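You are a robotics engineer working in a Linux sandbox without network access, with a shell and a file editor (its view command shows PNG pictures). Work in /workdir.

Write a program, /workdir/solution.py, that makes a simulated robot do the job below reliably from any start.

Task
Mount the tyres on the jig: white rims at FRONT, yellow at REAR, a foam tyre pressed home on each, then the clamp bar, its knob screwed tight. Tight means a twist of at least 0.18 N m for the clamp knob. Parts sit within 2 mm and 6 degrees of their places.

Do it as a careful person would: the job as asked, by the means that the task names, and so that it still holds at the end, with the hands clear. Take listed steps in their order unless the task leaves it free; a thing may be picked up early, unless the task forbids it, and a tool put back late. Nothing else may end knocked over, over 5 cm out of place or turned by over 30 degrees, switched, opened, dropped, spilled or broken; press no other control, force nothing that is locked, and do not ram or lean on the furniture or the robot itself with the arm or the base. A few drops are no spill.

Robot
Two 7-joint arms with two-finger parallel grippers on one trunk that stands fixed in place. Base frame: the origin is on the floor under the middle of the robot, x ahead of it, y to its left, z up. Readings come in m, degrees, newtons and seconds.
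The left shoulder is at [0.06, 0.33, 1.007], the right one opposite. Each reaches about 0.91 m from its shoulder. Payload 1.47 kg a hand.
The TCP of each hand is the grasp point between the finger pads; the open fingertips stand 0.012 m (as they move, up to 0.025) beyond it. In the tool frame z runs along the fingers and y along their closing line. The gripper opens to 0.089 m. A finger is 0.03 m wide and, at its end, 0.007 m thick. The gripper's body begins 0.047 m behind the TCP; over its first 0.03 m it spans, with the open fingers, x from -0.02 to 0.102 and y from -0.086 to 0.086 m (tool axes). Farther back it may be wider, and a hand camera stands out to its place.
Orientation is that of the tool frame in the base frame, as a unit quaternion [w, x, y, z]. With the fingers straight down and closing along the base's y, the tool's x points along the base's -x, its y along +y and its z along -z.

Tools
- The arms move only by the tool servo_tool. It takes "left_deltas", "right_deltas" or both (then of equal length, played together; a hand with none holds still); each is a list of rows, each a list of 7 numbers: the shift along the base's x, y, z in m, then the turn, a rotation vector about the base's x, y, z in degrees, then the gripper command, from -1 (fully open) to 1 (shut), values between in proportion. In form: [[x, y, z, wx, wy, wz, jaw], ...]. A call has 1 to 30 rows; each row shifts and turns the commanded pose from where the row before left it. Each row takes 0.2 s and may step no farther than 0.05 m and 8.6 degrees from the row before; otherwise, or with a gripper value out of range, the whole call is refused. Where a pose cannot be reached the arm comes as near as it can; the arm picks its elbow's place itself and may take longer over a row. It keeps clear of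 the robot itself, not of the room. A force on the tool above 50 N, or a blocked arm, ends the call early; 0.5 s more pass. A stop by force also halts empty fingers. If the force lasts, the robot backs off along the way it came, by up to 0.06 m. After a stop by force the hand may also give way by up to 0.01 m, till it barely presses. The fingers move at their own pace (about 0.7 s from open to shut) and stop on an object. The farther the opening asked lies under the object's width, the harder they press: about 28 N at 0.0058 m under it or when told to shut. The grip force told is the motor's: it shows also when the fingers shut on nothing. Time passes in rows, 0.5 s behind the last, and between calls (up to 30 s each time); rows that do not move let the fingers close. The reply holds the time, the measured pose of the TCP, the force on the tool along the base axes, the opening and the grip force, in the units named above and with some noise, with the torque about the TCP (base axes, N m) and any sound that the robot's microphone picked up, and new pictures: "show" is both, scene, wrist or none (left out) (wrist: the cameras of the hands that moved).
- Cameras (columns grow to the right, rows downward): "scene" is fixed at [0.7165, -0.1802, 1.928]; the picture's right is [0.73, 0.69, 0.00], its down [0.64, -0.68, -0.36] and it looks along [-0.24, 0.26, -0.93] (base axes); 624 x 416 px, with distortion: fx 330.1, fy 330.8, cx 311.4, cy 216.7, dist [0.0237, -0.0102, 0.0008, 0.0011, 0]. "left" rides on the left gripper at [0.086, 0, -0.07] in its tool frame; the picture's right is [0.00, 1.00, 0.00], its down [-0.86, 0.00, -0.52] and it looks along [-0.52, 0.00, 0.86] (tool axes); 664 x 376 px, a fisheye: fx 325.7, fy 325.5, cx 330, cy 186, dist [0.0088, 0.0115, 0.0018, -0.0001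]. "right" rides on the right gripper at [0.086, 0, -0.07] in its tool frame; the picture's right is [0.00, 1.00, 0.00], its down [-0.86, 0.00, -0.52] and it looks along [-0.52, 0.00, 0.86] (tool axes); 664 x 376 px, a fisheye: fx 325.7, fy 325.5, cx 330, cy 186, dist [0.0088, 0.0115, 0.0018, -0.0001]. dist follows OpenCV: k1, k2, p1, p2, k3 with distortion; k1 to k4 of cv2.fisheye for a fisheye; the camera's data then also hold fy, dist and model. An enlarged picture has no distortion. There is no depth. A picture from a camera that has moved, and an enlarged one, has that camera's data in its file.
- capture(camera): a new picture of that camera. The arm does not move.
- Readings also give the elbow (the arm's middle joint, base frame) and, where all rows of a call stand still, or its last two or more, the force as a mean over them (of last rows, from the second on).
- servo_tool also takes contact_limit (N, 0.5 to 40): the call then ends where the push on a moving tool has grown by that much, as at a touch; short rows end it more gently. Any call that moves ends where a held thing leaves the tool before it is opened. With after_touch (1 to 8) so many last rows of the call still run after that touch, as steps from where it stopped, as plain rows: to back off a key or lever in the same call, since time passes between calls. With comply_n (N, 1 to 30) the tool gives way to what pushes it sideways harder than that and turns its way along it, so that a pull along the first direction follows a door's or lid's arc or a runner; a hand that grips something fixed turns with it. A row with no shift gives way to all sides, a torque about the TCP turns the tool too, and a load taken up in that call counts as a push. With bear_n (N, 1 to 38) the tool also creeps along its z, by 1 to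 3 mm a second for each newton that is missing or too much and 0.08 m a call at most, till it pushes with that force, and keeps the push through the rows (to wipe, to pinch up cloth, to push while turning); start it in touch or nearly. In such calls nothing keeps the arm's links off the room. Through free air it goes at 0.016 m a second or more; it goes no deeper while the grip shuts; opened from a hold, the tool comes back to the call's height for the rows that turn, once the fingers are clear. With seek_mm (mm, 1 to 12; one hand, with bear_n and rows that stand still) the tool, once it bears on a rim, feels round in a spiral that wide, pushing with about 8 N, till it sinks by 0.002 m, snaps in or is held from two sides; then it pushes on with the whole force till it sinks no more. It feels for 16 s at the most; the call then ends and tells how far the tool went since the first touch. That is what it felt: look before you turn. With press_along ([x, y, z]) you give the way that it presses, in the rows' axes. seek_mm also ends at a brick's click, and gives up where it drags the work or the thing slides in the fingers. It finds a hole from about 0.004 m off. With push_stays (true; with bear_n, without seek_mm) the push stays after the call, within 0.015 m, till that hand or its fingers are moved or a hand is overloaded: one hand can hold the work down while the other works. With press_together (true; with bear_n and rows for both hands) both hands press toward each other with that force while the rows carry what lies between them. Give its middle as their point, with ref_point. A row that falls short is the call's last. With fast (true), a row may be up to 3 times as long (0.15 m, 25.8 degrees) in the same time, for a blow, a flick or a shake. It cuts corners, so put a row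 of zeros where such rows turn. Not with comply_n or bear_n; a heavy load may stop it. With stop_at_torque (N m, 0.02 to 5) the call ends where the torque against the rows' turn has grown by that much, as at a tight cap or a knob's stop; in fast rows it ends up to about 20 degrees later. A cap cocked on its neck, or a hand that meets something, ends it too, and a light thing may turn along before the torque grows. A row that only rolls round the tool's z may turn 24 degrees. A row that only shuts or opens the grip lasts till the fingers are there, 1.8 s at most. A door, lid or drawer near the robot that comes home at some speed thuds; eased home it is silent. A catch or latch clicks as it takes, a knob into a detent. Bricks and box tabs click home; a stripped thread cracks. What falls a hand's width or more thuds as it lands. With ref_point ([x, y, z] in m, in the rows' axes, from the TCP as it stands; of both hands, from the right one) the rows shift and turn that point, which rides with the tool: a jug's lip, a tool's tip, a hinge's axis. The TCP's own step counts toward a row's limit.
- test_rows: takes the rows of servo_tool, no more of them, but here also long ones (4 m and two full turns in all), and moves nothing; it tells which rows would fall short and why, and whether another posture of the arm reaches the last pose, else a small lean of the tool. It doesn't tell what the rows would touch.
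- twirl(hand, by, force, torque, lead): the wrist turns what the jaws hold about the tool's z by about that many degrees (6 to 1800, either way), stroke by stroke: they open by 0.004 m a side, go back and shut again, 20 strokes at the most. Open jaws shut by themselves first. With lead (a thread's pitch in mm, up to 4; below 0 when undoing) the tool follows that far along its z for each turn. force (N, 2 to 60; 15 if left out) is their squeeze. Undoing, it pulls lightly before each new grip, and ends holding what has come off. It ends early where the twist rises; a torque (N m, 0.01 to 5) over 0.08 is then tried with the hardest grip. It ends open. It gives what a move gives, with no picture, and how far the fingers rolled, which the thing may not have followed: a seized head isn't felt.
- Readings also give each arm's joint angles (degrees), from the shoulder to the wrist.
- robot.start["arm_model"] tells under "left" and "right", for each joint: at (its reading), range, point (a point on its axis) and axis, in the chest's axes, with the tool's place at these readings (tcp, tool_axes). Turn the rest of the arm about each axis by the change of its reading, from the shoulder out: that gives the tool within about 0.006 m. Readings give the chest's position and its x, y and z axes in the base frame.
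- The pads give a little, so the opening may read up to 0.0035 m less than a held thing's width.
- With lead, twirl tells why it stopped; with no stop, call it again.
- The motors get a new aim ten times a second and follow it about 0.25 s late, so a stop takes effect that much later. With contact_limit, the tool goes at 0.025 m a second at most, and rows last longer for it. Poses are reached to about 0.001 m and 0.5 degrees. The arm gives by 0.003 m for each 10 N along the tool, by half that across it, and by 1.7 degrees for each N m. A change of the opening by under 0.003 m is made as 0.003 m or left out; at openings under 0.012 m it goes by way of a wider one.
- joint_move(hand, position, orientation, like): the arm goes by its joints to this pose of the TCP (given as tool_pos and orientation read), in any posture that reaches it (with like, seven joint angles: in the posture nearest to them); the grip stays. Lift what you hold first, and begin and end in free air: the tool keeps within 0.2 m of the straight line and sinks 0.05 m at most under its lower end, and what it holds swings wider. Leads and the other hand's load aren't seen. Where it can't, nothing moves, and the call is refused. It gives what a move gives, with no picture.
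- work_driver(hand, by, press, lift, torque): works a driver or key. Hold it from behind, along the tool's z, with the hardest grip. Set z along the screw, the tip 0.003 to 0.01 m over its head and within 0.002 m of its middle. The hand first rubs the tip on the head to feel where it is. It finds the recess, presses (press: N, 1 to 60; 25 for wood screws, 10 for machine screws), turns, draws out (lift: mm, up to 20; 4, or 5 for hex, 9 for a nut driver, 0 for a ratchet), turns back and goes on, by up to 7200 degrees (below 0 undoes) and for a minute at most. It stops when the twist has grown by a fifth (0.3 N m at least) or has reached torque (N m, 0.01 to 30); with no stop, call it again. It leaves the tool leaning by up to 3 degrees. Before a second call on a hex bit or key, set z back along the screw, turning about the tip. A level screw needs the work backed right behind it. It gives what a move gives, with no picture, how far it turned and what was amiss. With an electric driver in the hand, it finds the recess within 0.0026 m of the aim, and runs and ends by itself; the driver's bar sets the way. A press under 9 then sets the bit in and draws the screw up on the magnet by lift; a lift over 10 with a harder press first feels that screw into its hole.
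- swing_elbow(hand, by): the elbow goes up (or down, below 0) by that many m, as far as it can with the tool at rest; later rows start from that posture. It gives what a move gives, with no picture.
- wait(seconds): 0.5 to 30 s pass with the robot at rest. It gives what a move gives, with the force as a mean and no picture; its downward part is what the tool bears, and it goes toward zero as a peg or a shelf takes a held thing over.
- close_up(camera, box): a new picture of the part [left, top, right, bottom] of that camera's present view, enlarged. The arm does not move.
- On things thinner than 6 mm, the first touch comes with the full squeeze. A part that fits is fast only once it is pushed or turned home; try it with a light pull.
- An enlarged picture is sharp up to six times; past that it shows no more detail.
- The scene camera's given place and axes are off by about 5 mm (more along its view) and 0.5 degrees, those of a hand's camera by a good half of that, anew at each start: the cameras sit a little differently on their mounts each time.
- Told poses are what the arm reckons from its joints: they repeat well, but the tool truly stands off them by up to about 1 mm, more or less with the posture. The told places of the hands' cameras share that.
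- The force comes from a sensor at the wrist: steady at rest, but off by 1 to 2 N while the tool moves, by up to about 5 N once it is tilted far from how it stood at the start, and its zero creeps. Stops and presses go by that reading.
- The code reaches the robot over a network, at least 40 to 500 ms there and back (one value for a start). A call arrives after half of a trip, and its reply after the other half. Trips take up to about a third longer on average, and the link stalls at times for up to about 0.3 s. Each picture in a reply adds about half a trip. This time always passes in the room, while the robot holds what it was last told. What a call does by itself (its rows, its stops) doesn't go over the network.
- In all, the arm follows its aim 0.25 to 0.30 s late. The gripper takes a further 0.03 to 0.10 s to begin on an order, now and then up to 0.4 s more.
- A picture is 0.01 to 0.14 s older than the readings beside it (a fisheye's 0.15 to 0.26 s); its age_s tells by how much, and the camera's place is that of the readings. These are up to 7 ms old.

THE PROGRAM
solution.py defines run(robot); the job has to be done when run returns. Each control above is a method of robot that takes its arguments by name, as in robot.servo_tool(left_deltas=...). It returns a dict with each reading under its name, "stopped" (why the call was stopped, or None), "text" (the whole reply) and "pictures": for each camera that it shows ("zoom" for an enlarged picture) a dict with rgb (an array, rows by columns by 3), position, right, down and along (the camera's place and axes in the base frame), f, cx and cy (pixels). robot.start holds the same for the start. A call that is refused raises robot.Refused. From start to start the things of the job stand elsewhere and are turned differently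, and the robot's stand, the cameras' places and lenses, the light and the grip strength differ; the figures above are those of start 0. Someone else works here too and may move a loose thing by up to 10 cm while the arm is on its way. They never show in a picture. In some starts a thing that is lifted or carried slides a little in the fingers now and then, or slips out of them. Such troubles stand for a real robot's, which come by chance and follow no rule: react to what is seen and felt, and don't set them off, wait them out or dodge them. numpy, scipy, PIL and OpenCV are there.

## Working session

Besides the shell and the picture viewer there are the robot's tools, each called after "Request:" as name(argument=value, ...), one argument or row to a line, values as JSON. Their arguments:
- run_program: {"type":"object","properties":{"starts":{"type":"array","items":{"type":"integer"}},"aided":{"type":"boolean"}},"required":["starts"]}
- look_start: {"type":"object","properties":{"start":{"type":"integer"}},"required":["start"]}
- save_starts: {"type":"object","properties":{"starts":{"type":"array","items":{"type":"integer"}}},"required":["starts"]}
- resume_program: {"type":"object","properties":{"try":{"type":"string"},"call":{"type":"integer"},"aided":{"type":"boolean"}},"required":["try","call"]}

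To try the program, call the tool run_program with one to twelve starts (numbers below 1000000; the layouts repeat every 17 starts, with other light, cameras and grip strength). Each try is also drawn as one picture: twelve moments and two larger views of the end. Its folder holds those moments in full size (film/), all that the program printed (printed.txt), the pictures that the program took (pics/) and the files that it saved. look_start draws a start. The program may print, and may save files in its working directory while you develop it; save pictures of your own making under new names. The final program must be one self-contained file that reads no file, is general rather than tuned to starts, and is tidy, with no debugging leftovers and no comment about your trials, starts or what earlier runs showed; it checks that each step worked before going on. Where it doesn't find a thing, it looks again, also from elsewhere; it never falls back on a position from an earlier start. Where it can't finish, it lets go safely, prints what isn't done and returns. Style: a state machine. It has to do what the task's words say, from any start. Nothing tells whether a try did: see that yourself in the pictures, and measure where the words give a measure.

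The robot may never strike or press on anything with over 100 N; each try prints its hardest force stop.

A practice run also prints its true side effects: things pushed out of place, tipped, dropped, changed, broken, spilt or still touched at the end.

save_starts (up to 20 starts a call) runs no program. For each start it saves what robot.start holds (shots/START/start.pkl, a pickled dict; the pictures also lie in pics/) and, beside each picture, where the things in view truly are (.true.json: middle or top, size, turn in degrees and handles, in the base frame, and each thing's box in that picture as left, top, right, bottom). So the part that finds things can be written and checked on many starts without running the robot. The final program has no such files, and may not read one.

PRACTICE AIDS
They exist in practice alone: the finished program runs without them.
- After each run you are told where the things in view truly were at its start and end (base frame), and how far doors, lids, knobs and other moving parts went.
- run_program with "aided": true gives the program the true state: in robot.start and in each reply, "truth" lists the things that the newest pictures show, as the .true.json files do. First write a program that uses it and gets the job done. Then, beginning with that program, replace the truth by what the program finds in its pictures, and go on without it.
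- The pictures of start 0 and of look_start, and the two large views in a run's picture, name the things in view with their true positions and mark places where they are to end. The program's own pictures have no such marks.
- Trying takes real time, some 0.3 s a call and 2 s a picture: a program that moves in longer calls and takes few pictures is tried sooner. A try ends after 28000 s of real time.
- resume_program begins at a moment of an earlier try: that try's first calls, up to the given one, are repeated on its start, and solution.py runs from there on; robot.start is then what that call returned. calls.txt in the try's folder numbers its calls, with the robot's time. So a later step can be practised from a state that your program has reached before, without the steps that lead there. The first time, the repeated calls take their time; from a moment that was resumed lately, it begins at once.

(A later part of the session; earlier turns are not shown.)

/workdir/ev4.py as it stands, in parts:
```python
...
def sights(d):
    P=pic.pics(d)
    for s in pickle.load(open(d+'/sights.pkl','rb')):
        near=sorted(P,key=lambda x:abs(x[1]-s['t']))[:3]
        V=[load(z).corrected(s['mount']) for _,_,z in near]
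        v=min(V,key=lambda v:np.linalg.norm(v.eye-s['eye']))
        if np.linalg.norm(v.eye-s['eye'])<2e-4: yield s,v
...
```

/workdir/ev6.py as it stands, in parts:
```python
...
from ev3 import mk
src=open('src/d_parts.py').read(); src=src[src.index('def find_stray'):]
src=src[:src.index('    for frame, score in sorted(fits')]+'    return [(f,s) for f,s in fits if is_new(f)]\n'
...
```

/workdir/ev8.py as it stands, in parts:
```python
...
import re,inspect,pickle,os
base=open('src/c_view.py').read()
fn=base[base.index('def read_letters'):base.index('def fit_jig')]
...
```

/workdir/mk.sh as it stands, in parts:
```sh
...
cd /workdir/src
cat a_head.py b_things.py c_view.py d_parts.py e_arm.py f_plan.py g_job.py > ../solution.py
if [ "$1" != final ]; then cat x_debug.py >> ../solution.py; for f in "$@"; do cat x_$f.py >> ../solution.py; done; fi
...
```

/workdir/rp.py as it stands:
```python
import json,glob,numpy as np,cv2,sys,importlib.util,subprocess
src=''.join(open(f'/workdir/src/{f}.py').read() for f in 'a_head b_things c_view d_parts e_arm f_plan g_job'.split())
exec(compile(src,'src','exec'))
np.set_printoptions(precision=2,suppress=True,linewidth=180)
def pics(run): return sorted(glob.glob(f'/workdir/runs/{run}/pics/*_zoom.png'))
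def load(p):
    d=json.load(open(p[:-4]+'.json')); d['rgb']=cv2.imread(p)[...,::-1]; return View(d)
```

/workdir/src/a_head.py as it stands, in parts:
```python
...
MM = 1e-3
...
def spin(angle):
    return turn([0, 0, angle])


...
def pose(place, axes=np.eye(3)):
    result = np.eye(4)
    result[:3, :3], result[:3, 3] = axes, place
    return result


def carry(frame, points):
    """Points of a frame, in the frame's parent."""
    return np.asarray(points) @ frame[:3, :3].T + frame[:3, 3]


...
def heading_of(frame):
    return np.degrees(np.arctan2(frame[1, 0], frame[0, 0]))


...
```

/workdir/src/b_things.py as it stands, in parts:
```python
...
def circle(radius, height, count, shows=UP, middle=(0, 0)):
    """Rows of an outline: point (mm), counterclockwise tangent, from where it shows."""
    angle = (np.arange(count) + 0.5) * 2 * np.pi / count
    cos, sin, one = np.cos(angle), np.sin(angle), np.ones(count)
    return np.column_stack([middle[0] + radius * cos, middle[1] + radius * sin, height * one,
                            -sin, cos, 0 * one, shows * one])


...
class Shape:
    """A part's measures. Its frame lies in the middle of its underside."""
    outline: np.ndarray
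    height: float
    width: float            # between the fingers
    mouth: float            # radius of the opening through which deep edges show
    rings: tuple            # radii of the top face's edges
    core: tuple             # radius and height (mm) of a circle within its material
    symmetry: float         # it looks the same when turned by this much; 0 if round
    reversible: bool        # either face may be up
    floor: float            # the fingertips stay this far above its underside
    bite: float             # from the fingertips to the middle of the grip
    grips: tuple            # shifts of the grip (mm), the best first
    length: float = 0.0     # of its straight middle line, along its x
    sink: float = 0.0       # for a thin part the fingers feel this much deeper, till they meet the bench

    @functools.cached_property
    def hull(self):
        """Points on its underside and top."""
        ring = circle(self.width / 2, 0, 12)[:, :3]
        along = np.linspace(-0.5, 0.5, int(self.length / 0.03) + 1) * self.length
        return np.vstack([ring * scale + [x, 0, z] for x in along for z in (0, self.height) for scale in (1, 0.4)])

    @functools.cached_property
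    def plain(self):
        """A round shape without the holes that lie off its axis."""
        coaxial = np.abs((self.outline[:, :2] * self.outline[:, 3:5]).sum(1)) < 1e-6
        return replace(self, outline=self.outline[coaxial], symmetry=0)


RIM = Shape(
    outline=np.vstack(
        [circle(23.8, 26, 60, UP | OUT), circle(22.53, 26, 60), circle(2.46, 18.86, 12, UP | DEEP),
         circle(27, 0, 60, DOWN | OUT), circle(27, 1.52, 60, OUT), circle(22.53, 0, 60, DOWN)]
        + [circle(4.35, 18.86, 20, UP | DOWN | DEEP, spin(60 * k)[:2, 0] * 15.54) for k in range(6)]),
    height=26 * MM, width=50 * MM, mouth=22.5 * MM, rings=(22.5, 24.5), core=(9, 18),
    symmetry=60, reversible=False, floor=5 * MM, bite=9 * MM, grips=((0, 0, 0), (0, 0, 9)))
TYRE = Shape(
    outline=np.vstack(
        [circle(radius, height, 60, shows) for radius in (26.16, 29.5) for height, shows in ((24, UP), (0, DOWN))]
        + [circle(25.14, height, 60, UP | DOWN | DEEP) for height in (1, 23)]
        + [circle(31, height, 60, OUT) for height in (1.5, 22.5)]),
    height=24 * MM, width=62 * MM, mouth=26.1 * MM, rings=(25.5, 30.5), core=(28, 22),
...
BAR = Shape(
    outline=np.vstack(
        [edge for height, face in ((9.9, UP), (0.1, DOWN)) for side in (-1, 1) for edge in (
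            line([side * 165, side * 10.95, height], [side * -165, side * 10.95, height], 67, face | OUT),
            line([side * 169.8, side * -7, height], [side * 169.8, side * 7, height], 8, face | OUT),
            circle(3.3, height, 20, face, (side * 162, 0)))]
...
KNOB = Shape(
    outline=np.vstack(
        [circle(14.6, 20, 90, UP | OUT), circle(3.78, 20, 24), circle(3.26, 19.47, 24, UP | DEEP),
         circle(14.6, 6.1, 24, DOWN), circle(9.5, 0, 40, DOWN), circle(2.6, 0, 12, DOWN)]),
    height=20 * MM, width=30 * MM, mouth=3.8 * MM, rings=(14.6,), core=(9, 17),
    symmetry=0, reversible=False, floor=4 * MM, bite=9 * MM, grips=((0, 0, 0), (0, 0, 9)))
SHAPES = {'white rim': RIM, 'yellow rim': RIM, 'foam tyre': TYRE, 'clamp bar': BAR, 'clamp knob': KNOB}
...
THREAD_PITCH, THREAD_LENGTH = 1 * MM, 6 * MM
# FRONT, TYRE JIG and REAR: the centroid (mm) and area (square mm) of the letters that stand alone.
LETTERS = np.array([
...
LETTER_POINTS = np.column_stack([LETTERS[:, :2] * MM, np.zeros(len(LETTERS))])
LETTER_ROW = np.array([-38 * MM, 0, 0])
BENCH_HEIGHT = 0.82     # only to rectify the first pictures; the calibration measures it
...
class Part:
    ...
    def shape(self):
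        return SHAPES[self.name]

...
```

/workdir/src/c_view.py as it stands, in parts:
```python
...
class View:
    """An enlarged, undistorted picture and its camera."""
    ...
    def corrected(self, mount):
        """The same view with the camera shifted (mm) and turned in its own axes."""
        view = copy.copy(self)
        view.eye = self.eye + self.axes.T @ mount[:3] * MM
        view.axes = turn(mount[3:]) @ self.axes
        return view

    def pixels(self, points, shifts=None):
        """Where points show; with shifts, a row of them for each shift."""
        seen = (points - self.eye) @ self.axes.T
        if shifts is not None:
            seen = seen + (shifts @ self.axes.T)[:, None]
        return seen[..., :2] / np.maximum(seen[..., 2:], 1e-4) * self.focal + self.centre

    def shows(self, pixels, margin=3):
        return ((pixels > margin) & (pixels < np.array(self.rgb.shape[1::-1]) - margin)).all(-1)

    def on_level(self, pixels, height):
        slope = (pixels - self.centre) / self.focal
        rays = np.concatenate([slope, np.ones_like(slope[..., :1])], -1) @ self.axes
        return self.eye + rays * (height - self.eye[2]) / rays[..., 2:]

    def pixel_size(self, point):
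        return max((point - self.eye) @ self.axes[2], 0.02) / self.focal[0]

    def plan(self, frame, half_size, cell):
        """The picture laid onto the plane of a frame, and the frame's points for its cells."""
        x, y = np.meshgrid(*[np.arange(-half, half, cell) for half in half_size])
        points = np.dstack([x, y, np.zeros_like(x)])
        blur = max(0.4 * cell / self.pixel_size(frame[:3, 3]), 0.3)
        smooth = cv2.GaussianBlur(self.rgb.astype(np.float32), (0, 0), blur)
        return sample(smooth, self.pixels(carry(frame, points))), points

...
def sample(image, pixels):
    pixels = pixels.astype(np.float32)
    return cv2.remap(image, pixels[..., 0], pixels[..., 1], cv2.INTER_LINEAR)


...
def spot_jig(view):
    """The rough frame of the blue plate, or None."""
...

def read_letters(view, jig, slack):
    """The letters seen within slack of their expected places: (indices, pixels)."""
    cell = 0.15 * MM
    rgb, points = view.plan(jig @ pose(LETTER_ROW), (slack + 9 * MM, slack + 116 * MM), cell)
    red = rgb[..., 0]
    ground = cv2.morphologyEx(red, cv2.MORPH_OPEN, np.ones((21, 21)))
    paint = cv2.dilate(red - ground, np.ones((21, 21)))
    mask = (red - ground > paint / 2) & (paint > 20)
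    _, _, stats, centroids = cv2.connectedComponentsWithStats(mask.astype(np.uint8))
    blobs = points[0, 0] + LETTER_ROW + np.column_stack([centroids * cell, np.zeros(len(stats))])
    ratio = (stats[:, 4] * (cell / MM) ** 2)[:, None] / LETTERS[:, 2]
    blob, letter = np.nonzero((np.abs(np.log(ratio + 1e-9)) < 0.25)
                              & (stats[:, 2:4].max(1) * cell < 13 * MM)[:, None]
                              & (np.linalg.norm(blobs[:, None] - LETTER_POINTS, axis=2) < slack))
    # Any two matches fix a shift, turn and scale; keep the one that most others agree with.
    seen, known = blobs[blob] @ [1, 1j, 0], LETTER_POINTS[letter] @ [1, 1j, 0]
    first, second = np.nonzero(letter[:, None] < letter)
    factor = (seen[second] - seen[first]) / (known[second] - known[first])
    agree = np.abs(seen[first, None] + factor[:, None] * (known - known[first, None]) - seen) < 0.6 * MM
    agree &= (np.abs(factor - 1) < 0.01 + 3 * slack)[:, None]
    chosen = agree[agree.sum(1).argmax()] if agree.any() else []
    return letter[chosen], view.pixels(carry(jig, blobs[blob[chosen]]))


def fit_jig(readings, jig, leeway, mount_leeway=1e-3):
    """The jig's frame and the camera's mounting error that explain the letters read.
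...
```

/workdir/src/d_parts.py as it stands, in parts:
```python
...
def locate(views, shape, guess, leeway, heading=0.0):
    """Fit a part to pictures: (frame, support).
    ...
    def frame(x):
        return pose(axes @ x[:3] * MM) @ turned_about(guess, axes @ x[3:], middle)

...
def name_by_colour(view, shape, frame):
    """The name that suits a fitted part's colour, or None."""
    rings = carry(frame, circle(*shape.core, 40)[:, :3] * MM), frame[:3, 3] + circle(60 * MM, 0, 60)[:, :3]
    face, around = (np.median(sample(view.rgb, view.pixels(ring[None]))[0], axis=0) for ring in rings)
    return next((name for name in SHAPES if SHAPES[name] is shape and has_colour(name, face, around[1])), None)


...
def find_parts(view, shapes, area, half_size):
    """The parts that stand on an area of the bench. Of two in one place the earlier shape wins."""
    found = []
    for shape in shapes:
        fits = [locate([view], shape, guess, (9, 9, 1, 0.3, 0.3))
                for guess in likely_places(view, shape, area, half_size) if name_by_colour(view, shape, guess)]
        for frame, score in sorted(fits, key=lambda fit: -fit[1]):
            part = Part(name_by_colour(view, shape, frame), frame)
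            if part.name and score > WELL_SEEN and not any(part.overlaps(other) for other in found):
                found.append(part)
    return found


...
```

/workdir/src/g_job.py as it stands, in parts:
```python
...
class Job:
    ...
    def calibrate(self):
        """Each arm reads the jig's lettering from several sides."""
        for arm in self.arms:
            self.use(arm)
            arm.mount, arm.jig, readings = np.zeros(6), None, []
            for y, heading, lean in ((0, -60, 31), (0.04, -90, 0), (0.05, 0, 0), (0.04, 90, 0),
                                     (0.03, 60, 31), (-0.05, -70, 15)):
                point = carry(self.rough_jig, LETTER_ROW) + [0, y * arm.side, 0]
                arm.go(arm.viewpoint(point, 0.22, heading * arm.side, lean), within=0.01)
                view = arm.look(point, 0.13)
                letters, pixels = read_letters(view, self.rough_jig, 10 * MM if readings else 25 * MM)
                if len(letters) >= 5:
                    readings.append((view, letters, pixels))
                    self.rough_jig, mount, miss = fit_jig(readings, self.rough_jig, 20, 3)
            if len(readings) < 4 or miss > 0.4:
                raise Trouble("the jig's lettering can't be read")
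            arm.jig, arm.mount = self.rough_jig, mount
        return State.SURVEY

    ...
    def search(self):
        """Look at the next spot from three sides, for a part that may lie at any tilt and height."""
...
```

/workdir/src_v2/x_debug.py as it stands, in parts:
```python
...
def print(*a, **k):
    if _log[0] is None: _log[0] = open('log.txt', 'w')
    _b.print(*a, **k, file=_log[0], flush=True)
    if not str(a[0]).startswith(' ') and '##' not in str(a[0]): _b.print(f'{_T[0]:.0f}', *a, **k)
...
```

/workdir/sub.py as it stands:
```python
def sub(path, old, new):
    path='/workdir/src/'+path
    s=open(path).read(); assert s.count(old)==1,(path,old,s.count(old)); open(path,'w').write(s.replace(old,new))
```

```bash
cd /workdir; python3 - <<'E'
from sub import sub
s=open('src/b_things.py').read()
a=s.index('# FRONT, TYRE JIG and REAR'); b=s.index('LETTER_ROW =')
sub('b_things.py', s[a:b], '''# The lettering. Each letter is one stroke through points (right, up) of a grid round its middle.
STROKES = {'A': (-7, -8, 0, 9, 7, -8, 5, -3, -5, -3),
           'E': (6, 8, -6, 8, -6, 0, 5, 0, -6, 0, -6, -8, 7, -8),
           'F': (6, 8, -5, 8, -5, -8, -5, -1, 6, -1),
           'G': (6, 6, 3, 8, -4, 8, -8, 3, -7, -4, -3, -8, 3, -8, 7, -5, 7, -1, 2, -1),
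           'I': (0, -8, 0, 8),
           'J': (0, 8, 4, 8, 4, -6, 1, -8, -1, -8, -5, -6),
           'N': (-6, -8, -6, 8, 6, -8, 6, 8),
           'O': (-4, 8, 4, 8, 8, 3, 8, -3, 4, -8, -4, -8, -8, -3, -8, 3, -4, 8),
           'R': (-6, -8, -6, 8, 4, 8, 8, 4, 4, -1, -6, -1, 2, -1, 7, -8),
           'T': (-7, 8, 7, 8, 0, 8, 0, -8),
           'Y': (-6, 9, 0, -1, 0, -8, 0, -1, 6, 9)}
# Each word with its grid's unit, its x and the y of each letter (mm).
WORDS = (('FRONT', 0.5, -37.93, (105.44, 96.17, 85.57, 75.24, 65.77)),
         ('TYREJIG', 0.38, -38.44, (20.39, 13.98, 6.85, -0.40, -9.31, -13.90, -19.17)),
         ('REAR', 0.5, -37.93, (-69.82, -79.85, -89.72, -99.74)))
LETTERS = [(letter, unit * MM, np.array([x, y, 0]) * MM) for word, unit, x, ys in WORDS for letter, y in zip(word, ys)]
LETTER_POINTS = np.array([middle for _, _, middle in LETTERS])
''')
s=open('src/c_view.py').read()
a=s.index('def read_letters'); b=s.index('    # Any two matches fix')
sub('c_view.py', s[a:b], '''@functools.cache
def letter_image(index, cell):
    """A letter with the edges of its neighbours, as it shows on the plate's plane."""
    _, unit, middle = LETTERS[index]
    half = int(11 * unit / cell)
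    image = np.zeros((2 * half + 1,) * 2, np.float32)
    for letter, unit, place in LETTERS:
        stroke = np.reshape(STROKES[letter], (-1, 2))[:, ::-1] * [unit, -unit] + (place - middle)[:2]
        cv2.polylines(image, [np.round(stroke / cell).astype(np.int32) + half], False, 1, round(4.2 * unit / cell))
    return cv2.GaussianBlur(image, (0, 0), 0.4 * MM / cell)


def read_letters(view, jig, slack):
    """The letters seen within slack of their expected places: (indices, pixels)."""
    cell, letter, places = 0.15 * MM, [], np.zeros((0, 3))
    for index, middle in enumerate(LETTER_POINTS):
        image = letter_image(index, cell)
        half = len(image) // 2
        rgb, points = view.plan(jig @ pose(middle), [slack + half * cell] * 2, cell)
        match = cv2.matchTemplate(rgb[..., 0], image, cv2.TM_CCOEFF_NORMED)
        peaks = (match == maximum_filter(match, 21)) & (match > 0.7) & (match < 1)
        found = middle + points[half:-half, half:-half][peaks][np.argsort(-match[peaks])[:3]]
        letter, places = letter + [index] * len(found), np.vstack([places, found])
    letter = np.array(letter, int)
''')
sub('c_view.py','seen, known = blobs[blob] @ [1, 1j, 0]','seen, known = places @ [1, 1j, 0]')
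sub('c_view.py','blobs[blob[chosen]]','places[chosen]')
E
cat > ev11.py <<'E'
from rp import *
import re,os,time,pickle
old={}; exec(''.join(open(f'src_v2/{f}.py').read()+'\n' for f in 'a_head b_things c_view'.split()),old)
data=[]
for d in sorted(sum([glob.glob(f'runs/{p}_*') for p in sys.argv[1:]],[])):
    if not os.path.exists(d+'/log.txt'): continue
    L=open(d+'/log.txt').read()
    cal=re.findall(r'CAL (\w+) \[(.*?)\] (\S+) \[(.*?)\]',L)
    if len(cal)<2 or ("can't be read" in L and '122' not in d): continue
    P=pics(d[5:]); off=14 if '122' in d else 1
    for i,c in enumerate(cal[:2]):
        data.append((d[5:],c[0],pose(np.array(c[1].split(),float)*MM,spin(float(c[2]))),P[off+6*i:off+6*i+6]))
R=[[] for _ in LETTERS]; T=0; S={0:[],1:[]}
for name,arm,jig,ps in data:
    views=[load(p) for p in ps]; out=[]
    for i,g in enumerate((old,globals())):
        t=time.time(); r=[(v,*g['read_letters'](v,jig,10*MM)) for v in views]; n=[len(x[1]) for x in r]; T+=i*(time.time()-t)
        j,m,miss=g['fit_jig']([x for x in r if len(x[1])>=5],jig,20,3)
        w=[np.abs(v.corrected(m).on_level(px,j[2,3])-carry(j,g['LETTER_POINTS'])[l]).max()*1e3 if len(l) else 0 for v,l,px in r]
        out.append((n,np.round(w,1).tolist(),round(float(miss),2)))
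        tr=np.round((j[:2,3]*1e3-[35,30])/50)*50+[35,30]
        S[i].append(np.r_[j[:2,3]*1e3-tr,j[2,3]*1e3-832,heading_of(j),m,miss,np.mean(n),min(n)])
        if i:
            for v,l,px in r:
                if len(l)>=14:
                    jj,mm,_=fit_jig([(v,l,px)],j,20,3); e=(v.corrected(mm).on_level(px,jj[2,3])-carry(jj,LETTER_POINTS)[l])*1e3
                    for k,x in zip(l,e): R[k].append(x[:2])
    if min(out[0][0]+out[1][0])<6 or max(out[0][1]+out[1][1])>1.5: print(name,arm,*out,flush=True)
print('s/view',T/len(data)/6)
for i in S: print(np.mean(S[i],0),'\n',np.std(S[i],0),'\n',np.abs(S[i]).max(0))
print([np.mean(r,0).round(2).tolist() for r in R]); print(np.array([np.std(r,0) for r in R]).T)
E
time python3 ev11.py 023 027 028 029
```

```text
023_start61 right ([12, 4, 5, 5, 9, 4], [0.1, 0.6, 0.1, 0.4, 0.2, 9.6], 0.06) ([16, 6, 6, 7, 11, 7], [0.4, 0.2, 0.2, 0.4, 0.5, 0.5], 0.11)
027_start70 left ([14, 11, 10, 9, 13, 14], [0.8, 1.0, 0.3, 2.5, 0.7, 0.5], 0.24) ([16, 13, 15, 16, 16, 16], [0.5, 2.2, 0.4, 1.2, 1.3, 0.6], 0.29)
027_start73 left ([5, 12, 11, 5, 11, 14], [1.4, 0.5, 0.3, 0.9, 0.2, 0.4], 0.09) ([16, 13, 14, 16, 16, 16], [0.7, 0.3, 0.5, 0.6, 0.2, 0.4], 0.14)
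027_start74 left ([11, 10, 12, 6, 13, 13], [1.0, 1.8, 0.2, 1.7, 0.3, 0.4], 0.19) ([16, 13, 15, 16, 16, 16], [0.9, 2.1, 0.2, 0.5, 0.7, 0.4], 0.31)
027_start79 right ([13, 3, 13, 13, 7, 11], [0.2, 0.7, 0.2, 0.2, 0.2, 0.2], 0.06) ([16, 12, 16, 16, 8, 16], [0.2, 0.6, 0.3, 0.4, 0.6, 0.2], 0.08)
028_start106 right ([12, 6, 12, 13, 4, 10], [0.2, 0.3, 0.2, 0.3, 0.5, 0.3], 0.07) ([16, 13, 15, 16, 11, 16], [0.3, 0.2, 0.2, 0.2, 0.4, 0.3], 0.09)
029_start117 left ([5, 3, 4, 3, 4, 5], [0.1, 10.6, 5.2, 7.8, 6.2, 0.2], 0.04) ([5, 4, 4, 4, 4, 4], [0.1, 4.9, 4.2, 3.6, 4.7, 1.8], 0.01)
029_start120 left ([9, 10, 11, 5, 11, 12], [0.7, 0.6, 0.3, 0.6, 0.2, 0.3], 0.1) ([16, 13, 14, 16, 16, 16], [0.6, 0.5, 0.4, 0.4, 0.2, 0.3], 0.14)
029_start120 right ([12, 10, 14, 14, 5, 13], [0.7, 0.3, 0.7, 0.2, 0.2, 0.4], 0.11) ([16, 12, 15, 16, 11, 16], [0.7, 0.3, 0.3, 0.2, 0.2, 0.5], 0.11)
029_start122 left ([4, 9, 9, 4, 3, 10], [1.1, 0.2, 0.1, 1.4, 1.0, 0.2], 0.04) ([9, 12, 15, 16, 12, 16], [0.3, 0.3, 0.2, 0.4, 0.2, 0.5], 0.11)
029_start123 right ([13, 8, 12, 13, 5, 13], [0.4, 0.4, 0.4, 0.3, 0.2, 0.9], 0.11) ([16, 12, 15, 16, 11, 16], [0.4, 0.3, 0.4, 0.2, 0.2, 1.0], 0.11)
s/view 0.06667938773278836
[-0.02  0.22 -0.06 -0.   -0.09 -0.4  -0.58 -0.01  0.01  0.01  0.12 11.64  8.85] 
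 [1.29 1.22 1.68 0.19 1.8  2.02 3.36 0.2  0.21 0.19 0.04 1.56 2.33] 
 [ 5.02  2.51  6.31  0.56  4.39  5.09  9.42  0.6   0.61  0.48  0.24 13.17 11.  ]
[-0.    0.2   0.08 -0.   -0.19 -0.47 -0.7   0.01 -0.01 -0.01  0.13 14.85 12.47] 
 [1.19 1.21 1.94 0.18 1.83 2.03 3.25 0.21 0.23 0.18 0.04 1.52 1.75] 
 [ 2.84  2.55 10.04  0.55  4.25  5.17  9.14  0.62  0.71  0.52  0.31 15.5  14.  ]
[[-0.03, -0.05], [0.0, 0.01], [0.09, 0.02], [0.07, 0.03], [-0.09, -0.01], [-0.12, 0.04], [-0.08, -0.01], [0.01, 0.05], [0.11, -0.07], [0.04, 0.02], [-0.02, 0.01], [0.03, -0.06], [-0.06, 0.03], [0.03, -0.04], [0.07, 0.03], [-0.05, 0.01]]
[[0.04 0.04 0.05 0.05 0.05 0.06 0.05 0.05 0.05 0.05 0.05 0.05 0.05 0.04 0.05 0.04]
 [0.05 0.04 0.04 0.04 0.05 0.05 0.05 0.04 0.05 0.06 0.05 0.05 0.05 0.05 0.06 0.04]]
real	1m1.559s
user	0m57.341s
sys	0m4.406s
```

```bash
cd /workdir; python3 - <<'E'
from sub import sub
sub('c_view.py',"agree &= (np.abs(factor - 1) < 0.01 + 3 * slack)[:, None]","agree &= (np.abs(factor - 1) < 0.15)[:, None]")
E
cat > ev12.py <<'E'
from rp import *
import re,os,time
S=[]
for d in sorted(sum([glob.glob(f'runs/{p}') for p in sys.argv[1:]],[])):
    if not os.path.exists(d+'/log.txt'): continue
    L=open(d+'/log.txt').read()
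    if "can't be read" in L and '122' not in d: continue
    P=pics(d[5:]); jig=spot_jig(load(P[0])); first=jig
    dt=np.median(np.diff([float(x) for x in re.findall(r'^ +([\d.]+) [lr] ',L,re.M)][20:])[:200].clip(0,9)[np.diff([float(x) for x in re.findall(r'^ +([\d.]+) [lr] ',L,re.M)][20:])[:200]<2])
    for a,ps in enumerate((P[1:7],P[20:26] if '122' in d else P[7:13])):
        r=[]; n=[]
        for p in ps:
            v=load(p); l,px=read_letters(v,jig,25*MM); n.append(len(l))
            if len(l)>=5: r.append((v,l,px)); jig,m,miss=fit_jig(r,jig,20,3)
        w=[np.abs(v.corrected(m).on_level(px,jig[2,3])-carry(jig,LETTER_POINTS)[l]).max()*1e3 for v,l,px in r]
        tr=np.round((jig[:2,3]*1e3-[35,30])/50)*50+[35,30]
        S.append(np.r_[jig[:2,3]*1e3-tr,jig[2,3]*1e3-832,heading_of(jig),m,miss,np.mean(n),min(n),dt,(first[:2,3]*1e3-tr),heading_of(first)])
        if min(n)<10 or miss>.2 or abs(S[-1][2])>3.5 or '117' in d: print(d[5:],a,n,np.round(w,1),S[-1][:11],round(dt,2),flush=True)
S=np.array(S); print(len(S)); print(S.mean(0),'\n',S.std(0),'\n',np.abs(S).max(0)); print('corr miss,dt',np.corrcoef(S[:,10],S[:,13])[0,1])
E
time python3 ev12.py '02[23789]_*'
```

```text
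027_start70 0 [16, 13, 15, 16, 16, 16] [0.5 2.1 0.4 1.2 1.3 0.6] [ 1.52  0.35  1.92 -0.4   2.95  2.84 -2.31 -0.58  0.15 -0.37  0.3 ] 1.4
027_start74 0 [16, 13, 15, 16, 16, 16] [0.9 2.  0.3 0.6 0.7 0.4] [ 0.07  1.37  1.83  0.21  3.38 -0.1   0.48 -0.42 -0.11 -0.07  0.33] 1.4
027_start79 1 [16, 11, 16, 16, 7, 16] [0.2 0.3 0.3 0.4 0.3 0.2] [ 1.02  0.32 -2.12 -0.13 -1.98 -0.1  -1.67  0.05  0.18  0.02  0.09] 1.5
028_start102 0 [16, 13, 15, 16, 16, 16] [0.5 0.8 0.7 0.7 0.8 0.7] [-1.55 -0.2   1.29  0.26 -1.07 -0.45 -3.24 -0.05 -0.48  0.14  0.21] 1.4
029_start113 1 [16, 11, 16, 16, 8, 16] [0.3 0.5 0.2 0.2 0.3 0.5] [-1.43  0.39 -1.01 -0.23  0.03 -1.24 -1.79  0.07  0.01 -0.06  0.1 ] 1.5
029_start115 0 [16, 13, 15, 16, 16, 16] [0.5 0.6 0.4 0.5 0.7 0.6] [ 1.71 -0.04  1.4  -0.08  1.7   1.89  1.44 -0.11  0.02 -0.24  0.2 ] 1.4
029_start117 0 [16, 13, 14, 16, 16, 16] [0.7 0.6 0.4 0.5 0.3 0.5] [-0.96 -0.72  2.26  0.22 -1.95 -1.79  9.43 -0.21 -0.01  0.31  0.23] 1.4
029_start117 1 [16, 13, 13, 16, 16, 16] [0.7 0.5 0.3 0.4 0.5 0.3] [-0.11 -0.9  -2.76 -0.03 -0.73 -3.13 -0.74  0.46  0.18  0.    0.13] 1.4
029_start118 1 [16, 13, 14, 16, 16, 16] [0.8 1.  0.3 0.4 0.7 0.6] [ 1.19  2.19 -1.04  0.06 -3.35  1.02  1.28 -0.19 -0.33  0.21  0.22] 1.5
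80
[ 0.05  0.15  0.01  0.   -0.16 -0.46 -0.68  0.   -0.01 -0.    0.13 15.05 12.69  1.47 -1.19 -2.02  0.04] 
 [1.13 1.18 1.55 0.17 1.83 2.01 3.42 0.2  0.23 0.19 0.05 0.4  1.19 0.09 6.27 6.23 0.53] 
 [ 2.24  2.56  2.97  0.56  4.22  5.1   9.69  0.58  0.7   0.49  0.33 15.5  14.    1.6  14.76 13.87  1.5 ]
corr miss,dt -0.2590978343166073
real	2m40.430s
user	2m16.355s
sys	0m31.062s
```

```bash
cd /workdir; python3 - <<'E'
from sub import sub
sub('g_job.py',"read_letters(view, self.rough_jig, 10 * MM if readings else 25 * MM)","read_letters(view, self.rough_jig, 25 * MM)")
sub('g_job.py',"miss > 0.4","miss > 0.8")
sub('d_parts.py',"fits = [locate([view], shape, guess, (9, 9, 1, 0.3, 0.3))\n","fits = [locate([view], shape, guess, (9 + shape.length / MM / 8, 9, 1, 0.3, 0.3), heading_of(guess))\n")
E
cat > ev13.py <<'E'
from rp import *
import pickle,collections
old={}; exec(''.join(open(f'src_v2/{f}.py').read()+'\n' for f in 'a_head b_things c_view'.split()),old)
E=collections.defaultdict(list); N=[]; D=[]
for d in sorted(sum([glob.glob(f'runs/{p}') for p in sys.argv[1:]],[])):
    P=pics(d[5:]); pos=np.array([json.load(open(p[:-4]+'.json'))['position'] for p in P])
    k=0
    for s in pickle.load(open(d+'/sights.pkl','rb')):
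        kind={(3,3,6,.5,.5):'check',(7,3,7,1.5,7):'held'}.get(tuple(s['leeway']))
        if not kind: continue
        v0=load(P[0]); cand=[i for i in np.nonzero(np.linalg.norm(pos-s['eye'],axis=1)<0.013)[0] if i>k]
        vs=[(np.linalg.norm(v.eye-s['eye']),i,v) for i in cand[:5] for v in [load(P[i]).corrected(s['mount'])]]
        e,k,v=min(vs,key=lambda x:x[0])
        if e>2e-4: continue
        G=[];n=[]
        for g in (old,globals()):
            l,px=g['read_letters'](v,s['jig'],4*MM); n.append(len(l))
            G.append((g['fit_jig']([(v,l,px)],s['jig'],1)[0]@np.linalg.inv(s['jig']) if len(l)>=3 else np.eye(4))@s['goal'])
        N.append(n)
        if min(n)>=3: D.append((G[1][:3,3]-G[0][:3,3])*1e3)
        if kind=='check': E[s['name'].split()[1]].append(np.r_[(s['frame'][:3,3]-G[0][:3,3])*1e3,(s['frame'][:3,3]-G[1][:3,3])*1e3])
N=np.array(N); print(len(N),'mean n',N.mean(0),'<3',(N<3).sum(0)); print('new-old',np.mean(D,0),np.std(D,0),np.abs(D).max(0))
for k in E: print(k,np.mean(E[k],0),np.std(E[k],0),np.abs(E[k]).max(0))
E
time python3 ev13.py '02[89]_*'; python3 - <<'E'
from rp import *
P=pics('029_start113')
for p,y in zip(P[13:20],(-0.28,0,0.28,0.14,-0.14,-0.42,0.42)):
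    v=load(p).corrected(np.array([1.69, 0.16, 3.14, 0.11, -0.22, 0.07]))
    print([(x.name,x.frame[:3,3]*1e3) for x in find_parts(v,(BAR,),pose([0.6836,0.131+y,0.821]),(0.26,0.3))])
E
```

```text
728 mean n [6.29 7.83] <3 [25 17]
new-old [-0.02 -0.02  0.01] [0.08 0.07 0.19] [0.53 0.47 1.29]
rim [ 0.24 -0.17  0.36  0.25 -0.16  0.38] [0.23 0.25 0.37 0.22 0.25 0.38] [0.8  0.79 1.21 0.8  0.75 1.44]
tyre [0.38 0.1  0.08 0.39 0.12 0.12] [0.22 0.23 0.33 0.2  0.22 0.29] [0.81 0.57 1.24 0.73 0.53 1.01]
bar [ 0.08 -0.06  0.78  0.14 -0.07  0.76] [0.41 1.   0.6  0.41 1.01 0.58] [0.72 1.75 2.47 0.71 1.75 2.23]
knob [0.29 0.18 0.23 0.4  0.17 0.33] [0.22 0.58 0.37 0.3  0.57 0.42] [0.69 1.44 1.   0.93 1.44 0.99]
[]
[('clamp bar', array([522.25, 193.52, 819.75]))]
[('clamp bar', array([523.21, 192.26, 819.61]))]
[]
[]
[]
[]
real	1m28.648s
user	1m23.876s
sys	0m5.259s
```

```bash
cd /workdir; cat > ev14.py <<'E'
from rp import *
import pickle,collections,re
C=collections.defaultdict(list); S=collections.defaultdict(list)
for d in sorted(sum([glob.glob(f'runs/{p}') for p in sys.argv[1:]],[])):
    P=pics(d[5:]); J=[json.load(open(p[:-4]+'.json')) for p in P]; pos=np.array([j['position'] for j in J])
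    L=open(d+'/log.txt').read()
    cal={c[0]:(np.array(c[1].split(),float)*MM,np.array(c[3].split(','),float)) for c in re.findall(r'CAL (\w+) \[(.*?)\] (\S+) \[(.*?)\]',L)}
    loose=eval(re.search(r'LOOSE (.*)',L)[1])
    for p,j in zip(P[1:45],J[1:45]):
        if not 1.23<j['position'][2]<1.27 or j['f']>520: continue
        arm='left' if j['position'][1]>-1 and np.linalg.norm(np.array(j['position'][:2])-[.06,.33])<np.linalg.norm(np.array(j['position'][:2])-[.06,-.33]) else 'right'
        v=load(p).corrected(cal[arm][1])
        for name,xyz in loose:
            sh=SHAPES[name]; g=pose(np.r_[np.array(xyz[:2])*MM,cal[arm][0][2]-.012],spin(90*(sh is BAR)))
            px=v.pixels(carry(g,sh.hull))
            if not v.shows(px,8).all() or px[:,1].max()>len(v.rgb)*.62: continue
            f,s=locate([v],sh,g,(5,5,1,.3,.3)); 
            if s<.35: continue
            rings = carry(f, circle(*sh.core, 40)[:, :3] * MM), f[:3, 3] + circle(60 * MM, 0, 60)[:, :3]
            face, around = (np.median(sample(v.rgb, v.pixels(ring[None]))[0], axis=0) for ring in rings)
            r,gr,b=face; C[name].append([s,b/min(r,gr),max(gr,b)/r,face.min()/face.max(),gr/around[1]])
            if s<.72 or name_by_colour(v,sh,f)!=name: print(d[5:],p[-12:-9],name,round(float(s),2),face,around,name_by_colour(v,sh,f))
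print('support, b/min(r,g), max(g,b)/r, min/max, g/ground')
for k in C: print(k,len(C[k]),np.percentile(C[k],[0,5,95,100],axis=0).T.round(2).tolist())
E
time python3 ev14.py '02[23789]_*'
```

```text
028_start106 049 clamp knob 0.98 [238.  206.  202.5] [137. 140. 147.] None
028_start106 049 yellow rim 0.93 [238.  243.  172.5] [118.  121.5 128. ] None
028_start106 052 clamp knob 0.98 [254. 206. 203.] [146. 149. 160.] None
029_start115 045 clamp knob 0.98 [247. 200. 195.] [123.  126.5 131.5] None
029_start115 048 yellow rim 0.95 [245.  247.  179.5] [116.  119.5 124. ] white rim
029_start120 049 yellow rim 0.92 [254. 254. 202.] [136. 140. 148.] white rim
029_start122 081 clamp knob 0.98 [255. 251. 240.] [158.  162.5 166. ] None
029_start122 081 yellow rim 0.92 [255. 255. 231.] [158.  163.5 163. ] white rim
029_start122 081 yellow rim 0.93 [255.  255.  189.5] [152. 157. 157.] white rim
029_start123 049 clamp knob 0.98 [255. 225. 221.] [155.5 155.  166. ] None
029_start123 049 yellow rim 0.93 [255.  255.  197.5] [136.5 137.  146. ] white rim
support, b/min(r,g), max(g,b)/r, min/max, g/ground
foam tyre 233 [[0.75, 0.79, 0.91, 0.93], [0.91, 0.92, 1.05, 1.15], [0.95, 0.97, 1.06, 1.15], [0.87, 0.89, 0.98, 1.0], [0.92, 0.95, 1.06, 1.1]]
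yellow rim 127 [[0.87, 0.91, 0.96, 0.97], [0.22, 0.24, 0.7, 0.91], [0.87, 0.89, 1.0, 1.02], [0.19, 0.21, 0.69, 0.91], [1.56, 1.96, 2.54, 2.6]]
white rim 130 [[0.77, 0.83, 0.94, 0.95], [0.91, 0.93, 1.02, 1.05], [0.93, 0.98, 1.03, 1.05], [0.88, 0.9, 1.0, 1.0], [1.52, 1.85, 2.76, 2.86]]
clamp knob 78 [[0.87, 0.92, 0.98, 0.99], [0.82, 0.86, 0.99, 1.01], [0.34, 0.41, 0.81, 0.98], [0.27, 0.36, 0.79, 0.94], [0.89, 0.99, 1.53, 1.59]]
clamp bar 29 [[0.93, 0.95, 0.99, 0.99], [0.97, 0.98, 1.09, 1.1], [0.98, 0.98, 1.09, 1.1], [0.91, 0.92, 1.0, 1.0], [1.75, 1.93, 2.3, 2.31]]
real	0m49.354s
user	0m47.857s
sys	0m0.514s
```

```bash
cd /workdir; cat > ev15.py <<'E'
from rp import *
import pickle,re
O=[]
for d in sorted(sum([glob.glob(f'runs/{p}') for p in sys.argv[1:]],[])):
    P=pics(d[5:]); J=[json.load(open(p[:-4]+'.json')) for p in P]; pos=np.array([j['position'] for j in J])
    L=open(d+'/log.txt').read()
    cal={c[0]:(np.array(c[1].split(),float)*MM,np.array(c[3].split(','),float)) for c in re.findall(r'CAL (\w+) \[(.*?)\] (\S+) \[(.*?)\]',L)}
    loose=eval(re.search(r'LOOSE (.*)',L)[1])
    def keep(v,name,f,kind,p):
        px=v.pixels(carry(f,[0,0,.015])); h=int(.085/v.pixel_size(f[:3,3])); a=np.maximum(px.astype(int)-h,0); b=px.astype(int)+h
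        O.append(dict(rgb=v.rgb[a[1]:b[1],a[0]:b[0]].copy(),eye=v.eye,axes=v.axes,focal=v.focal,centre=v.centre-a,name=name,frame=f,kind=kind,p=p[14:]))
    for p,j in zip(P[1:45],J[1:45]):
        if not 1.23<j['position'][2]<1.27 or j['f']>520: continue
        arm='left' if np.linalg.norm(np.array(j['position'][:2])-[.06,.33])<np.linalg.norm(np.array(j['position'][:2])-[.06,-.33]) else 'right'
        v=load(p).corrected(cal[arm][1])
        for name,xyz in loose:
            sh=SHAPES[name]
            if sh not in (RIM,KNOB): continue
            g=pose(np.r_[np.array(xyz[:2])*MM,cal[arm][0][2]-.012])
            if not v.shows(v.pixels(carry(g,sh.hull)),8).all(): continue
            f,s=locate([v],sh,g,(5,5,1,.3,.3))
            if s>.7: keep(v,name,f,'survey',p)
    k=0
    for s in pickle.load(open(d+'/sights.pkl','rb')):
        if SHAPES[s['name']] not in (RIM,KNOB) or s['score']<.55: continue
        kind={(3,3,6):'check',(7,3,7):'held',(7,7,2):'approach',(4,4,2):'grasp'}.get(tuple(s['leeway'][:3]))
        if not kind: continue
        cand=[i for i in np.nonzero(np.linalg.norm(pos-s['eye'],axis=1)<0.013)[0] if i>k]
        e,k,v=min([(np.linalg.norm(v.eye-s['eye']),i,v) for i in cand[:3] for v in [load(P[i]).corrected(s['mount'])]],key=lambda x:x[0],default=(1,k,None))
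        if e<2e-4: keep(v,s['name'],s['frame'],kind,P[k])
pickle.dump(O,open('/tmp/col.pkl','wb')); print(len(O))
def view(o):
    v=View.__new__(View); v.__dict__.update({k:o[k] for k in ('rgb','eye','axes','focal','centre')}); return v
bad=[o for o in O if name_by_colour(view(o),SHAPES[o['name']],o['frame'])!=o['name']]
print([(o['p'],o['kind'],o['name']) for o in bad][:24],len(bad))
ims=[cv2.resize(o['rgb'],(170,170)) for o in bad][:21]; ims+=[ims[0]*0]*(-len(ims)%7)
cv2.imwrite('v/m.png',np.vstack([np.hstack(ims[i:i+7]) for i in range(0,len(ims),7)])[...,::-1])
E
time python3 ev15.py '02[23789]_*' | cut -c1-900
```

```text
1333
[('028_start106/pics/049_zoom.png', 'survey', 'clamp knob'), ('028_start106/pics/049_zoom.png', 'survey', 'yellow rim'), ('028_start106/pics/052_zoom.png', 'survey', 'clamp knob'), ('028_start106/pics/100_zoom.png', 'approach', 'yellow rim'), ('028_start106/pics/120_zoom.png', 'check', 'yellow rim'), ('028_start106/pics/142_zoom.png', 'check', 'yellow rim'), ('029_start115/pics/045_zoom.png', 'survey', 'clamp knob'), ('029_start115/pics/048_zoom.png', 'survey', 'yellow rim'), ('029_start120/pics/049_zoom.png', 'survey', 'yellow rim'), ('029_start120/pics/117_zoom.png', 'approach', 'yellow rim'), ('029_start120/pics/136_zoom.png', 'check', 'yellow rim'), ('029_start122/pics/081_zoom.png', 'survey', 'clamp knob'), ('029_start122/pics/081_zoom.png', 'survey', 'yellow rim'), ('029_start122/pics/081_zoom.png', 'survey', 'yellow rim'), ('029_start122/pics/083_zoom.png', 'survey', 'clamp knob')
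real	0m59.836s
user	0m55.450s
sys	0m3.245s
```

View /workdir/v/m.png

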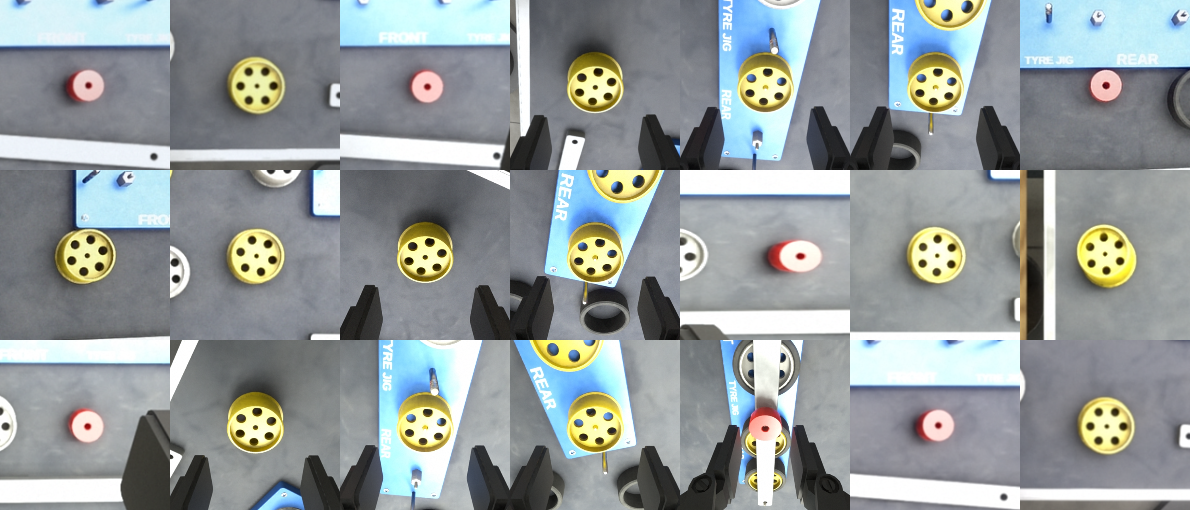

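```bash
cd /workdir; python3 - <<'E'
from rp import *
import pickle
O=pickle.load(open('/tmp/col.pkl','rb'))
def view(o):
    v=View.__new__(View); v.__dict__.update({k:o[k] for k in ('rgb','eye','axes','focal','centre')}); return v
def ratios(o,rings,q):
    pts=carry(o['frame'],np.vstack([circle(*r,40)[:,:3] for r in rings])*MM)
    c=sample(o['rgb'].astype(np.float32),view(o).pixels(pts[None]))[0]+1; r,g,b=c.T
    return np.percentile(b/np.minimum(r,g) if 'rim' in o['name'] else np.maximum(g,b)/r,q)
for rings in ([(9,18)],[(9,18),(22,20)],[(9,18),(22,20),(23,12)],[(9,18),(22,20),(24,8)],[(22,20)],[(23,16)]):
    for q in (10,20,30):
        Y=[ratios(o,rings,q) for o in O if o['name']=='yellow rim']; W=[ratios(o,rings,q) for o in O if o['name']=='white rim']
        print(rings,q,'yellow worst',np.sort(Y)[-4:],'white worst',np.sort(W)[:4])
for rings in ([(9,17)],[(9,17),(14,10)],[(9,17),(14,10),(3,17)],[(14,8)]):
    for q in (10,20):
        print(rings,q,np.sort([ratios(o,rings,q) for o in O if o['name']=='clamp knob'])[-8:])
E
```

```text
[(9, 18)] 10 yellow worst [0.77 0.78 0.8  0.88] white worst [0.88 0.88 0.88 0.88]
[(9, 18)] 20 yellow worst [0.77 0.79 0.81 0.89] white worst [0.88 0.88 0.88 0.88]
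[(9, 18)] 30 yellow worst [0.78 0.8  0.83 0.89] white worst [0.88 0.89 0.89 0.89]
[(9, 18), (22, 20)] 10 yellow worst [0.54 0.55 0.55 0.58] white worst [0.87 0.87 0.87 0.87]
[(9, 18), (22, 20)] 20 yellow worst [0.57 0.58 0.59 0.6 ] white worst [0.87 0.87 0.87 0.87]
[(9, 18), (22, 20)] 30 yellow worst [0.61 0.61 0.65 0.7 ] white worst [0.88 0.88 0.88 0.88]
[(9, 18), (22, 20), (23, 12)] 10 yellow worst [0.51 0.52 0.53 0.56] white worst [0.86 0.87 0.87 0.87]
[(9, 18), (22, 20), (23, 12)] 20 yellow worst [0.54 0.54 0.55 0.58] white worst [0.87 0.88 0.88 0.88]
[(9, 18), (22, 20), (23, 12)] 30 yellow worst [0.56 0.56 0.57 0.6 ] white worst [0.88 0.88 0.88 0.88]
[(9, 18), (22, 20), (24, 8)] 10 yellow worst [0.47 0.48 0.49 0.5 ] white worst [0.86 0.87 0.87 0.87]
[(9, 18), (22, 20), (24, 8)] 20 yellow worst [0.53 0.53 0.54 0.57] white worst [0.87 0.88 0.88 0.88]
[(9, 18), (22, 20), (24, 8)] 30 yellow worst [0.55 0.56 0.56 0.59] white worst [0.88 0.88 0.88 0.88]
[(22, 20)] 10 yellow worst [0.52 0.52 0.54 0.57] white worst [0.86 0.86 0.86 0.86]
[(22, 20)] 20 yellow worst [0.54 0.54 0.55 0.58] white worst [0.87 0.87 0.87 0.87]
[(22, 20)] 30 yellow worst [0.56 0.56 0.56 0.59] white worst [0.87 0.87 0.87 0.87]
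[(23, 16)] 10 yellow worst [0.51 0.52 0.52 0.53] white worst [0.84 0.86 0.87 0.87]
[(23, 16)] 20 yellow worst [0.52 0.53 0.53 0.56] white worst [0.87 0.87 0.87 0.87]
[(23, 16)] 30 yellow worst [0.54 0.54 0.54 0.56] white worst [0.87 0.88 0.88 0.88]
[(9, 17)] 10 [0.79 0.79 0.81 0.84 0.85 0.88 0.93 0.97]
[(9, 17)] 20 [0.79 0.79 0.81 0.85 0.86 0.88 0.93 0.97]
[(9, 17), (14, 10)] 10 [0.59 0.61 0.62 0.63 0.67 0.7  0.71 0.76]
[(9, 17), (14, 10)] 20 [0.67 0.68 0.71 0.71 0.72 0.75 0.77 0.78]
[(9, 17), (14, 10), (3, 17)] 10 [0.43 0.45 0.45 0.46 0.46 0.48 0.5  0.51]
[(9, 17), (14, 10), (3, 17)] 20 [0.51 0.51 0.53 0.53 0.53 0.53 0.53 0.56]
[(14, 8)] 10 [0.54 0.61 0.63 0.63 0.66 0.67 0.71 0.77]
[(14, 8)] 20 [0.57 0.63 0.63 0.64 0.68 0.69 0.73 0.78]
```

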